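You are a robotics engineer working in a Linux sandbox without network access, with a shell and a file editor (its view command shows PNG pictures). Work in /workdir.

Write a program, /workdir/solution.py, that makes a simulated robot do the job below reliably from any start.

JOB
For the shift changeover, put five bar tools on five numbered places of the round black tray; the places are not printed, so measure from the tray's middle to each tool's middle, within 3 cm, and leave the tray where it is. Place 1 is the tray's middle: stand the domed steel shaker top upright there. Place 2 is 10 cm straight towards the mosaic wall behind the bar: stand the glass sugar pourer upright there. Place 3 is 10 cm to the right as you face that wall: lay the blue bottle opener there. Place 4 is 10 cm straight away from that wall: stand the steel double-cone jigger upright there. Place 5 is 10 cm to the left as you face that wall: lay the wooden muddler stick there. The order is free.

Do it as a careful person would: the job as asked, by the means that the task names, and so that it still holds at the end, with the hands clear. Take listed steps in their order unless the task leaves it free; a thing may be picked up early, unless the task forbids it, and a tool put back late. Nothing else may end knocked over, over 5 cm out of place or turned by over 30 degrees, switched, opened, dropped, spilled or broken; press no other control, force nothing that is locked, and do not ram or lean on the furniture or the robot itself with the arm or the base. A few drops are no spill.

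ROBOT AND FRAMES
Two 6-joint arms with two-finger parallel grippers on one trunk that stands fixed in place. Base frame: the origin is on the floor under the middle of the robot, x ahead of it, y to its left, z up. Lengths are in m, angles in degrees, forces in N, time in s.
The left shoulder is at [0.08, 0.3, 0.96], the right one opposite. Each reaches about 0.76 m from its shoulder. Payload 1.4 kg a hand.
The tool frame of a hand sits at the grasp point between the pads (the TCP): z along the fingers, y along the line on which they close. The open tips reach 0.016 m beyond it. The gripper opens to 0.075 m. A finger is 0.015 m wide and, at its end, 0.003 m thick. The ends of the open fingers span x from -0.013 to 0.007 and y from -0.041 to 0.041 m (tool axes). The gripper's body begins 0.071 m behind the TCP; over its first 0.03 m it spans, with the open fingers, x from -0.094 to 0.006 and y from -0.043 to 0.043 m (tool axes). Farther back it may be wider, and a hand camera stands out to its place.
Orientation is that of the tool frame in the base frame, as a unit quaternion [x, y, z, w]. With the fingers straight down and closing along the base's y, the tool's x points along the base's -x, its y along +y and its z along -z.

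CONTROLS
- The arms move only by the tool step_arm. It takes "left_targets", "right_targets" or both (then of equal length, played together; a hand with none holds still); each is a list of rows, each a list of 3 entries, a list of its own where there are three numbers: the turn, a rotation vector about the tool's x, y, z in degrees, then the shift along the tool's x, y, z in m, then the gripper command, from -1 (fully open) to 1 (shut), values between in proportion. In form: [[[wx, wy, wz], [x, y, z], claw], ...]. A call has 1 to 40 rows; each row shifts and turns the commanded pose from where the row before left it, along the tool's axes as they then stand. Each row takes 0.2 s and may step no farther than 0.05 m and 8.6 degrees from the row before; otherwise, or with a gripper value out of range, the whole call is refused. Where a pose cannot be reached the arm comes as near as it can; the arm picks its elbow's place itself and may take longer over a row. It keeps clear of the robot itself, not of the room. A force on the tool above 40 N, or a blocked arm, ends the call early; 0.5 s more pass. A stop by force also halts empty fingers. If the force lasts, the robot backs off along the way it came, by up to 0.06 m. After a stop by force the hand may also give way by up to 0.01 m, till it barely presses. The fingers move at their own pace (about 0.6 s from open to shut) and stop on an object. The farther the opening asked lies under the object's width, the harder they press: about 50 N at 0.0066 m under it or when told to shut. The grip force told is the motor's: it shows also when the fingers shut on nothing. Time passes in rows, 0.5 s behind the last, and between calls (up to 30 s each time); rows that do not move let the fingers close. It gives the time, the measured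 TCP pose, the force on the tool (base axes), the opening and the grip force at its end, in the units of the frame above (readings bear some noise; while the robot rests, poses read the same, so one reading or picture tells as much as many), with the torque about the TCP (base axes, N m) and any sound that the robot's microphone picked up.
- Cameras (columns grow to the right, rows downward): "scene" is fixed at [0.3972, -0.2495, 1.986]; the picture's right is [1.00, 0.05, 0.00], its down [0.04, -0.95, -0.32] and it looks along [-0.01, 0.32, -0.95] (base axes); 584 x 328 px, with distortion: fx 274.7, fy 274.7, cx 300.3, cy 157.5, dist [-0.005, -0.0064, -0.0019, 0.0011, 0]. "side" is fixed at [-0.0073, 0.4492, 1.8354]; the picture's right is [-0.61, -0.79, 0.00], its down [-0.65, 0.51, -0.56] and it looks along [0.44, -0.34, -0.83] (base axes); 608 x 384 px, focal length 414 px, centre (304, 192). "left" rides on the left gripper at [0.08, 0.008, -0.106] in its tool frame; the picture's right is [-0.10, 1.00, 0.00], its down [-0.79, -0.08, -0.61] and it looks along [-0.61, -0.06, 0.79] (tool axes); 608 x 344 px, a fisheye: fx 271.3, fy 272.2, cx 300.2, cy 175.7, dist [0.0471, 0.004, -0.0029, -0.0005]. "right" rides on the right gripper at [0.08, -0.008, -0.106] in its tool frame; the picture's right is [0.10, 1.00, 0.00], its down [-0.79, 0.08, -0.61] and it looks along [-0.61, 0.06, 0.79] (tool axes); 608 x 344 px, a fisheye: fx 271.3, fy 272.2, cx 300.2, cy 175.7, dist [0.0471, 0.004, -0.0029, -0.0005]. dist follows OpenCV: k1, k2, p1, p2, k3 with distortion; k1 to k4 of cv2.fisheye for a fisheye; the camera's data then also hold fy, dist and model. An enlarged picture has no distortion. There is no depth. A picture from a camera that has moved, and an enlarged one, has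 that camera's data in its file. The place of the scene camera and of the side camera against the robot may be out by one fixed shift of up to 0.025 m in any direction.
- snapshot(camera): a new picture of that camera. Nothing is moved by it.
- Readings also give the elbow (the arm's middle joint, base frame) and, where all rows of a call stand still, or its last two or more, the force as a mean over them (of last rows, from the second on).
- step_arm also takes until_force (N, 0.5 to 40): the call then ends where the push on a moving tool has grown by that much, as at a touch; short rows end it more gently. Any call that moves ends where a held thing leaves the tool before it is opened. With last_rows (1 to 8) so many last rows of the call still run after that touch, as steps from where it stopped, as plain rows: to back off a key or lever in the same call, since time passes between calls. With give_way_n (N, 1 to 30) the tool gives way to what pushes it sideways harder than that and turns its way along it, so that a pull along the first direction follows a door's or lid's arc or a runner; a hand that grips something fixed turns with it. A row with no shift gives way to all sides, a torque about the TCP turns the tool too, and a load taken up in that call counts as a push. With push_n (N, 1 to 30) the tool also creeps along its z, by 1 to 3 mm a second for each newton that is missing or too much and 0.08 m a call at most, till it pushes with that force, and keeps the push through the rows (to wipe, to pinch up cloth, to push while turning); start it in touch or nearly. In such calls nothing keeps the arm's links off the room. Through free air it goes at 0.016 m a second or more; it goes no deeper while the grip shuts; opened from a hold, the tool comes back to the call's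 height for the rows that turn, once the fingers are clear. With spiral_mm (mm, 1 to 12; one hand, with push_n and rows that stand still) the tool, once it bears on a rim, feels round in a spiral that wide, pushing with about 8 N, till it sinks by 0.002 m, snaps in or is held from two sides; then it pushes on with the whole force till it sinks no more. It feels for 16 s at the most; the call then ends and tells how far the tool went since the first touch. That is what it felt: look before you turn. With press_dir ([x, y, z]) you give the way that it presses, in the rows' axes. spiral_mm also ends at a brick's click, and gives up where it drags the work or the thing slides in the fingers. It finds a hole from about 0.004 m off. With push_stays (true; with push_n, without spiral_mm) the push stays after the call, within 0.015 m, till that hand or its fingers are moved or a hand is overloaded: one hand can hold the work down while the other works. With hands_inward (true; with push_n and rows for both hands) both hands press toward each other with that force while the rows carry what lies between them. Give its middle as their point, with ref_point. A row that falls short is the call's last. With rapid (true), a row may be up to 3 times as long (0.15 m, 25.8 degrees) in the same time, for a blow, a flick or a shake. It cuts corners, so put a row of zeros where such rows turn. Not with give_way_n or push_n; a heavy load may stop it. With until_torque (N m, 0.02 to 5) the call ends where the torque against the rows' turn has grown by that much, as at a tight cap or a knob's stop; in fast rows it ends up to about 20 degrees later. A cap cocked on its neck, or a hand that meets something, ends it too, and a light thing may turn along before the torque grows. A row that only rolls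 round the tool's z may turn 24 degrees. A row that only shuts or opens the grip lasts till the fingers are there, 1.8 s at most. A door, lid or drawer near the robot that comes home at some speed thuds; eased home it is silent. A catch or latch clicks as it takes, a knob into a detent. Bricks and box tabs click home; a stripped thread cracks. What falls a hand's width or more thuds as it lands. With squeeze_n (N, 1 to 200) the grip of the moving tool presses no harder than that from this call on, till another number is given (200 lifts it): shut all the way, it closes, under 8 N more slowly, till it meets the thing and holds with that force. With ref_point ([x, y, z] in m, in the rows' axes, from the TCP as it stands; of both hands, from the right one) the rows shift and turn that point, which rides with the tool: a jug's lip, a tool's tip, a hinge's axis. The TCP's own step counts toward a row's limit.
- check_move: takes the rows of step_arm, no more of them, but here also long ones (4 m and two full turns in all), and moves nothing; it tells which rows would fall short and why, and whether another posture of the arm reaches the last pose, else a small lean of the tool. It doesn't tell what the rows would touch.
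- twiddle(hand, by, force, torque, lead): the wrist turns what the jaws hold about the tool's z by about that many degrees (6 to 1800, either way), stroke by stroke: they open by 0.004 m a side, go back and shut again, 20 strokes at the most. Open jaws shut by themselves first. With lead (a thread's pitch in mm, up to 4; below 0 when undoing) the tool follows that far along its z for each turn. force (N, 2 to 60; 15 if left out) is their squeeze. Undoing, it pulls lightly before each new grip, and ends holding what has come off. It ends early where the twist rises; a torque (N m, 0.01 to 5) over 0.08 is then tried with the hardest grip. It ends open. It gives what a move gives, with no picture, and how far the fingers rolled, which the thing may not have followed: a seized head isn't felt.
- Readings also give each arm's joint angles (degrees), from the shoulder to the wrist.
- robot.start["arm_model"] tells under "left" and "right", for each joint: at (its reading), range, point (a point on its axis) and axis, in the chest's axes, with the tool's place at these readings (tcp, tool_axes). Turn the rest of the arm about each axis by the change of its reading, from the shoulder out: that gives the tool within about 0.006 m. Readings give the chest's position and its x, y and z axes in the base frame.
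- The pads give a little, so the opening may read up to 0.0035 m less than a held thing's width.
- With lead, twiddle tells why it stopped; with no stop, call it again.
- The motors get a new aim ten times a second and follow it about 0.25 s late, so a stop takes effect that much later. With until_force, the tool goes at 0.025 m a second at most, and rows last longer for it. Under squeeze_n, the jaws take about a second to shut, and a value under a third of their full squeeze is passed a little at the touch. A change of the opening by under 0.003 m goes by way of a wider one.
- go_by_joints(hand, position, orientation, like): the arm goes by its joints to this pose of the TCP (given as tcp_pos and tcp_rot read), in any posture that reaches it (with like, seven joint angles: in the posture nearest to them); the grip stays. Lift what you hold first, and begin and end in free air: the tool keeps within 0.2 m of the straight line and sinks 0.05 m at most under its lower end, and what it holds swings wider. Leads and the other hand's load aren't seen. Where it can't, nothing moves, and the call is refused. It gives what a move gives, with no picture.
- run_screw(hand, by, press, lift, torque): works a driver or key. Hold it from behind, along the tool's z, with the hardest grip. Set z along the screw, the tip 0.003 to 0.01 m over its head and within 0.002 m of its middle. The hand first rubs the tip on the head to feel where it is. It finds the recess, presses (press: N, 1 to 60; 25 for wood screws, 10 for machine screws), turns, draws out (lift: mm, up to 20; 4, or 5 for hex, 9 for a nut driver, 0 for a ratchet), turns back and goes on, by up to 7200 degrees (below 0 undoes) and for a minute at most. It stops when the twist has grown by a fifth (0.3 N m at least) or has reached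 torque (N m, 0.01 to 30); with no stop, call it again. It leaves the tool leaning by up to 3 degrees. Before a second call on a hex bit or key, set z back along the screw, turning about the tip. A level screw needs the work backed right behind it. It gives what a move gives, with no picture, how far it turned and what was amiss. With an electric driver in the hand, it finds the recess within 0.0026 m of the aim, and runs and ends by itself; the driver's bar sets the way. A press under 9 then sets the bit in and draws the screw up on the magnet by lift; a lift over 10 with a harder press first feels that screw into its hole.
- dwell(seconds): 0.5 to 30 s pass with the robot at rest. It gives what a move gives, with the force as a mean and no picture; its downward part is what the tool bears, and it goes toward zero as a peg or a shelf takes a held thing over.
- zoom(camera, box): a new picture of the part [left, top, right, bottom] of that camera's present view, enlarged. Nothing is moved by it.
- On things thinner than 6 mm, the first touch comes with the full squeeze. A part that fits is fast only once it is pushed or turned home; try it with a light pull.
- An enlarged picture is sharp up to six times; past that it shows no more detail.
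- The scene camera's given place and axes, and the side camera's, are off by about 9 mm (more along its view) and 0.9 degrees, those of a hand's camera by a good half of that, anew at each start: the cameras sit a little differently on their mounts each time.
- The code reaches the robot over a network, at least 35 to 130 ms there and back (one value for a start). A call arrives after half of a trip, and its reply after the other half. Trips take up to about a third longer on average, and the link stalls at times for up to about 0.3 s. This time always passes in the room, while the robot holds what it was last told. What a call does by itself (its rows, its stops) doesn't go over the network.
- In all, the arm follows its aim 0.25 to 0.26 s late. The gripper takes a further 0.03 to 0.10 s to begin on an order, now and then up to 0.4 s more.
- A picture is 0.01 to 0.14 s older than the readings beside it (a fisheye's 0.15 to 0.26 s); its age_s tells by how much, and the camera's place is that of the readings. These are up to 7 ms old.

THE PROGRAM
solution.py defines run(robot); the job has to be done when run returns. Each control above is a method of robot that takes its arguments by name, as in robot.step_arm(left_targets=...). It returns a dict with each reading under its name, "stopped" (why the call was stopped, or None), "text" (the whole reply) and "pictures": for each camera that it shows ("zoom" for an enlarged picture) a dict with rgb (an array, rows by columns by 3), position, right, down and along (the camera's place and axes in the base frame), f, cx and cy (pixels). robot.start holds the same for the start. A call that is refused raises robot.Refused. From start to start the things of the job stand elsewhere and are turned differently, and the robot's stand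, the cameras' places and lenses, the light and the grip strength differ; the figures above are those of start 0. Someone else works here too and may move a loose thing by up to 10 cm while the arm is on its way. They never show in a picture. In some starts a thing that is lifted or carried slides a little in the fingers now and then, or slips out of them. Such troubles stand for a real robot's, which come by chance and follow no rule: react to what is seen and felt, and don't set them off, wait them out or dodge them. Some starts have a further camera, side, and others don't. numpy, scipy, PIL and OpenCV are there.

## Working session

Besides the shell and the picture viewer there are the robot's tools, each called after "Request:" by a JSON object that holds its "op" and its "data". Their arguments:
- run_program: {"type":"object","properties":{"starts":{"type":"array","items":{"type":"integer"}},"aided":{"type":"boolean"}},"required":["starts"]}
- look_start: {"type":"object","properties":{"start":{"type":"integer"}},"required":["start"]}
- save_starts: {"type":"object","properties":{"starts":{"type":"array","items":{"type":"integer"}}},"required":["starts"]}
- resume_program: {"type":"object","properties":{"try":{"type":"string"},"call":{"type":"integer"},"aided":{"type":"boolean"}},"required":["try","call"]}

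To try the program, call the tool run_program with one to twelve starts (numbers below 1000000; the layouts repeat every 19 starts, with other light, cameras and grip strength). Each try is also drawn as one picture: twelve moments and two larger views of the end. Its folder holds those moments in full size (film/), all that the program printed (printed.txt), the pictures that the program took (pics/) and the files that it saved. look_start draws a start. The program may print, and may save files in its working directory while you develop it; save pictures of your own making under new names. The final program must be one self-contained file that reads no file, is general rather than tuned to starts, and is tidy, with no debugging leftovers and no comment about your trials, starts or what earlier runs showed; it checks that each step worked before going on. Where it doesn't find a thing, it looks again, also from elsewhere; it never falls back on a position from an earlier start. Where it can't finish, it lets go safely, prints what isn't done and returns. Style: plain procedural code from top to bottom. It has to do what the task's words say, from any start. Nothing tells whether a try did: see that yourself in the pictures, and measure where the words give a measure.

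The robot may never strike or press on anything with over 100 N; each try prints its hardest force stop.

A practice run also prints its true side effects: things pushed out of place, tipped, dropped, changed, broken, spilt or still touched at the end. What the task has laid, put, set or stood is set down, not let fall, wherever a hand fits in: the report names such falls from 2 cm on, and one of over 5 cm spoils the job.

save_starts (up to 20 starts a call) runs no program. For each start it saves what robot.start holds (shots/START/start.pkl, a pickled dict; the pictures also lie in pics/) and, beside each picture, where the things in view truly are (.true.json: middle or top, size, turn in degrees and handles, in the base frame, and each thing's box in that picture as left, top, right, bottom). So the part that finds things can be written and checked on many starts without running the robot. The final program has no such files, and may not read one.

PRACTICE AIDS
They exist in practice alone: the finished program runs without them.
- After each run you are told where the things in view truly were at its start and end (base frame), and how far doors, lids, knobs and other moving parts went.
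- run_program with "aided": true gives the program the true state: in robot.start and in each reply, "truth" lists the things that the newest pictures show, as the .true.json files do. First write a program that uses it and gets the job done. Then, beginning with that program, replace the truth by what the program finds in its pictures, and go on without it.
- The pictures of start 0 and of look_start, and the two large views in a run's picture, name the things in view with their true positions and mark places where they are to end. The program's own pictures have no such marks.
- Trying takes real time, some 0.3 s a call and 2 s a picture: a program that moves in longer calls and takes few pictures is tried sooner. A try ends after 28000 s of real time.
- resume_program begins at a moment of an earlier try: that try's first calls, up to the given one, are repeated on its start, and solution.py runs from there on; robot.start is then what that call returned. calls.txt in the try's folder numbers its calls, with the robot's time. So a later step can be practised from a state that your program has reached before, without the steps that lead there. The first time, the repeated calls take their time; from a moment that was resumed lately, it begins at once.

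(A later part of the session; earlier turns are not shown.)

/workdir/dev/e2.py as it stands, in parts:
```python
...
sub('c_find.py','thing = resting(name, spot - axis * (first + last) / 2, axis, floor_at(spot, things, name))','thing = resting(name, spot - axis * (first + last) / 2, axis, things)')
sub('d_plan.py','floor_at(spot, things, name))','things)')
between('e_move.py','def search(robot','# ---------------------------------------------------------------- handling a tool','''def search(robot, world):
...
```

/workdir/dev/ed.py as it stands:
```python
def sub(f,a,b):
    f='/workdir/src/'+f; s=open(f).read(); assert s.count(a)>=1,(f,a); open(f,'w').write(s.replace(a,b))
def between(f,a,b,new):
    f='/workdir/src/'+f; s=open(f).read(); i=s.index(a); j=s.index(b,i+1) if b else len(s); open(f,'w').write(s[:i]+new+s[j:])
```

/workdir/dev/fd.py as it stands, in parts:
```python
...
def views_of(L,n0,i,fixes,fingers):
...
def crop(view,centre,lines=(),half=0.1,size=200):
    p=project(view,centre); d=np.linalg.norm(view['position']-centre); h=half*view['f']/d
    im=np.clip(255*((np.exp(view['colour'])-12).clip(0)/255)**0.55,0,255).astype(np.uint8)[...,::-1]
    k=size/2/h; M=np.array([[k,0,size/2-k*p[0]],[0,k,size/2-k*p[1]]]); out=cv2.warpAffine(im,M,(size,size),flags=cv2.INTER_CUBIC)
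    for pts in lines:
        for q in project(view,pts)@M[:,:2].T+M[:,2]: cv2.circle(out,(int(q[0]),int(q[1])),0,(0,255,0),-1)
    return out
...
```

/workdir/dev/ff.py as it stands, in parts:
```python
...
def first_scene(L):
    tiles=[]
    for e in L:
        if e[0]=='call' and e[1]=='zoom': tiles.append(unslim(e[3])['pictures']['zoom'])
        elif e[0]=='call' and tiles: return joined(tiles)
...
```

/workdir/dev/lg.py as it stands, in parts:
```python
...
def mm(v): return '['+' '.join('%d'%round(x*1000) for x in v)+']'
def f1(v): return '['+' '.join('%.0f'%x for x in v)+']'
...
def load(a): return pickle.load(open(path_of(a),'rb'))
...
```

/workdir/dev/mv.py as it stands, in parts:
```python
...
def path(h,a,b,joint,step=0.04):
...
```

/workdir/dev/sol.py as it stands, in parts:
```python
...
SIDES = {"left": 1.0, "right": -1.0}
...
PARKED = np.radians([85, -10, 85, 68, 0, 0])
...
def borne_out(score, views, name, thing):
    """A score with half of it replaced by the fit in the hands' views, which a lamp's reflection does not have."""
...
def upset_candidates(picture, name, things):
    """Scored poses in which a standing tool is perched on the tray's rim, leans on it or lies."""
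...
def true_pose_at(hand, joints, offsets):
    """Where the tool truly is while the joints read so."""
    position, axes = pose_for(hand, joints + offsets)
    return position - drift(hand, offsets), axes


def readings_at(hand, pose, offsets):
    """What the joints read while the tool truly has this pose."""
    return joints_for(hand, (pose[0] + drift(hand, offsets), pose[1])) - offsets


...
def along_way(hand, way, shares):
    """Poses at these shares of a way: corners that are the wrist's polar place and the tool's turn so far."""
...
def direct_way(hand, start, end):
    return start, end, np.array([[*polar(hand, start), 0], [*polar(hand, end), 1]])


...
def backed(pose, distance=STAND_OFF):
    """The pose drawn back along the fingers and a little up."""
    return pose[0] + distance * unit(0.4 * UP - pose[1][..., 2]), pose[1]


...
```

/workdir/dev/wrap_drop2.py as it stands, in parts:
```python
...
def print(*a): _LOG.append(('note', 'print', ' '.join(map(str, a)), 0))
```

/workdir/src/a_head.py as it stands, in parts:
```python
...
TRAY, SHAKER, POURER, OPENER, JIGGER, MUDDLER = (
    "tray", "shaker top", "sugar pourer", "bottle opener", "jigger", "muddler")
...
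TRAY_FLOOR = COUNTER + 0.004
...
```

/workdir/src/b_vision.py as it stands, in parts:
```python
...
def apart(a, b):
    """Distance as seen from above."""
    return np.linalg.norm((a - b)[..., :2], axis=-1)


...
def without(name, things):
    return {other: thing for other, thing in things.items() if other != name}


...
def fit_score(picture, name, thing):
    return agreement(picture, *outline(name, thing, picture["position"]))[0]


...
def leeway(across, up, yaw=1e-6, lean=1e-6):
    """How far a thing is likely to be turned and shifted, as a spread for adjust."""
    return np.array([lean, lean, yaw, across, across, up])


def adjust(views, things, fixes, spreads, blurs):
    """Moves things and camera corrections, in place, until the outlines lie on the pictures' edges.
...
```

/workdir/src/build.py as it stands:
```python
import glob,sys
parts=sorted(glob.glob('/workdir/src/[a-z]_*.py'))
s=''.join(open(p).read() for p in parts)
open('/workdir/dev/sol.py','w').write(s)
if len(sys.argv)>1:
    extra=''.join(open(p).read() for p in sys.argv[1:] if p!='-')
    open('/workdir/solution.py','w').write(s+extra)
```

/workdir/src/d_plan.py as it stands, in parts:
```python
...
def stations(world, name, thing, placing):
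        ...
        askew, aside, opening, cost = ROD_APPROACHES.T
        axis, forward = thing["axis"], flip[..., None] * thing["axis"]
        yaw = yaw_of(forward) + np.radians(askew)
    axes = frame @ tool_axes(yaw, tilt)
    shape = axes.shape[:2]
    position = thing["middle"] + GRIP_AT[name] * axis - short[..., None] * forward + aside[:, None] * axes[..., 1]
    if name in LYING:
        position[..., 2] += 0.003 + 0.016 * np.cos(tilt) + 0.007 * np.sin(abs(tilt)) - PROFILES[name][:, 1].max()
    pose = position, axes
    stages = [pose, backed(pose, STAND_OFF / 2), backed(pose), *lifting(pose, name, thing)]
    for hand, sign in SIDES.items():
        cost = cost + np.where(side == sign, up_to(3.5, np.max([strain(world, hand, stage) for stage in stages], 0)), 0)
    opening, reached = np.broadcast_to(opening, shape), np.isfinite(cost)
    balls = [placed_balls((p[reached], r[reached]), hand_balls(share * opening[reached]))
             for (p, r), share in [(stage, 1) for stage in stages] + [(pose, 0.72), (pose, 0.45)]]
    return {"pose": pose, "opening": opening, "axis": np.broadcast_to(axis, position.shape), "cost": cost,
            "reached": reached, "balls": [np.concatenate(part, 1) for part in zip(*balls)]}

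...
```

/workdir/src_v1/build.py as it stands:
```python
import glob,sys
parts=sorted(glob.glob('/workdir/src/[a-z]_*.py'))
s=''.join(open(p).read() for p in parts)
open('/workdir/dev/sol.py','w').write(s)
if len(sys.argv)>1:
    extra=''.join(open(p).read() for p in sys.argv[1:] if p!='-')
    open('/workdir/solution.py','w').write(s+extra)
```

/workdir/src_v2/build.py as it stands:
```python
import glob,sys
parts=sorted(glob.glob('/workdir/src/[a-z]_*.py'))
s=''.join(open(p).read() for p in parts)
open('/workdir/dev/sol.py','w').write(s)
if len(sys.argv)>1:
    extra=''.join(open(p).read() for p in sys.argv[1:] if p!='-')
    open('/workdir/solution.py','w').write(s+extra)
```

```bash
cd /workdir; cp dev/clean_v2.py solution.py; cd dev; python ds.py 029
```

```text
029_start143 FAIL 66 DROP sugar  -> t93 z35 [-70 -52] [sug t94 y122 e[4 0 0]] 99 sug r t81 c7 !was not met where it w -> t93 z35 [-70 -52] [sug t95 y122 e[4 0 0]] 129 sug r t84 c9 !was not met where it w -> t93 z35 [-70 -52] [sug t95 y122 e[3 -2 -1]] 159 sug r t72 c11 look 0.45 [1 1 4] 170 STOP row 9 (right hand): the held thing left the tool; the comma !slipped out of the fin -> t93 z35 [-168 50] [sug t94 y42 e[0 2 2]] 203 sha [sug t94 y42 e[1 1 2]] 246 bot 254 STOP row 10 (right hand): the held thing left the tool; the comm !slipped out of the fin [sug t95 y43 e[1 1 2]] 287 bot [sug t95 y42 e[1 1 3]] Not done: the jigger is not on its place. Not done: the sugar pourer is not on its place.
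029_start144 FAIL 44 STOP row 8 (left hand): the held thing left the tool; the comman !slipped out of the fin !was not met where it w [sha t0 y-43 e[5 -1 0]] 213 DROP jigger -> t71 z36 [66 81] [jig t23 y-6 e[27 28 23]] 248 jig l t63 c3 look 0.52 [-12 64 0] !was not met where it w -> t71 z36 [66 81] [jig none] [jig t87 y-178 e[70 -28 -6]] Not done: the jigger is not on its place.
029_start145 FAIL 72 DROP sugar  -> t93 z31 [90 -229] [sug t92 y-46 e[4 0 0]] 109 sha !was not met where it w [sha t91 y-42 e[311 34 -22]] [sug t0 y57 e[-319 -17 36]] 145 sug l t66 c1 look 0.29 [-8 -13 9] !was not met where it w -> t93 z31 [90 -229] [sha t88 y-42 e[311 33 -21]] [sug t0 y61 e[-319 -17 36]] 181 sug l t81 c2 look 0.41 [-21 -101 -1] !was not met where it w -> t93 z31 [90 -229] [sha t88 y-42 e[311 33 -20]] [sug t0 y63 e[-319 -17 36]] 217 sug l t63 c3 look 0.31 [7 -11 4] !was not gripped -> t93 z31 [90 -229] [sha t96 y-31 e[330 25 -26]] [sug t23 y39 e[-332 -29 44]] 260 sug r t84 c4 look 0.24 [-1 26 -7] !was not met where it w -> t93 z31 [90 -229] [sha t91 y-38 e[310 34 -21]] [sug t23 y34 e[-332 -28 45]] 296 sug l t84 c4 look 0.15 [-93 26 0] !was not met where it w -> t93 z31 [90 -229] [sha t92 y-39 e[310 34 -23]] [sug t22 y33 e[-332 -28 46]] 332 bot [sha t95 y-41 e[311 34 -25]] [sug t22 y35 e[-332 -28 43]] 379 jig [sha t91 y-42 e[311 34 -23]] [sug t0 y41 e[-318 -17 36]] Not done: the sugar pourer is not on its place. Not done: the shaker top is not on its place.
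029_start146 FAIL 118 DROP jigger -> t88 z24 [68 86] [jig none] [jig t34 y5 e[-2 -410 18]] 179 mud [jig none] [jig none] 250 sha [jig none] [jig none] Not done: the jigger was not found.
029_start147 FAIL 94 STOP row 9 (right hand): the held thing left the tool; the comma !slipped out of the fin 188 DROP sugar  -> t93 z31 [101 -208] [sug t91 y-45 e[4 0 -2]] Not done: the sugar pourer is not on its place.
029_start148 FAIL 93 DROP shaker -> t104 z38 [2 -83] [sha t101 y63 e[2 -1 -1]] 128 sha l t69 c14 look 0.42 [3 -6 4] !was not gripped -> t104 z38 [-1 -120] [sha t103 y-4 e[0 1 1]] 171 jig [sha t103 y-5 e[0 1 0]] Not done: the shaker top is not on its place. Not done: the bottle opener is not on its place.
029_start149 FAIL 145 DROP sugar  -> t93 z35 [-44 -44] [sug t0 y-6 e[-95 89 36]] 182 sug l t45 c4 look 0.26 [-45 25 0] !was not met where it w -> t93 z35 [-44 -44] [sug t25 y121 e[26 -6 42]] 218 sha !was not met where it w [sha none] [sug t94 y141 e[4 0 -2]] [sha t0 y63 e[4 1 1]] 278 jig [sug t95 y142 e[4 0 -2]] 325 sug r t81 c18 !was not met where it w -> t93 z35 [-44 -44] [sug t94 y143 e[4 -1 0]] 359 sug r t84 c17 !was not met where it w -> t93 z35 [-44 -44] [sug t95 y143 e[4 0 0]] 393 sug r t84 c20 !was not met where it w -> t93 z35 [-44 -44] [sug t95 y142 e[4 0 -2]] 427 sug r t78 c24 !was not met where it w -> t93 z35 [-44 -44] [sug t94 y141 e[4 0 -2]] 461 sha [sug t94 y143 e[4 0 -1]] 508 jig [sug t95 y142 e[4 -1 0]] 555 mud [sug t95 y142 e[3 -1 -1]] Not done: the shaker top is not on its place. Not done: the sugar pourer is not on its place.
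029_start150 OK 96 DROP shaker -> t104 z38 [-26 -66] [sha t104 y71 e[0 -4 -2]] 133 sha l t60 c7 look 0.38 [0 -2 4] -> t0 z50 [3 -4] 161 bot 184 jig
```

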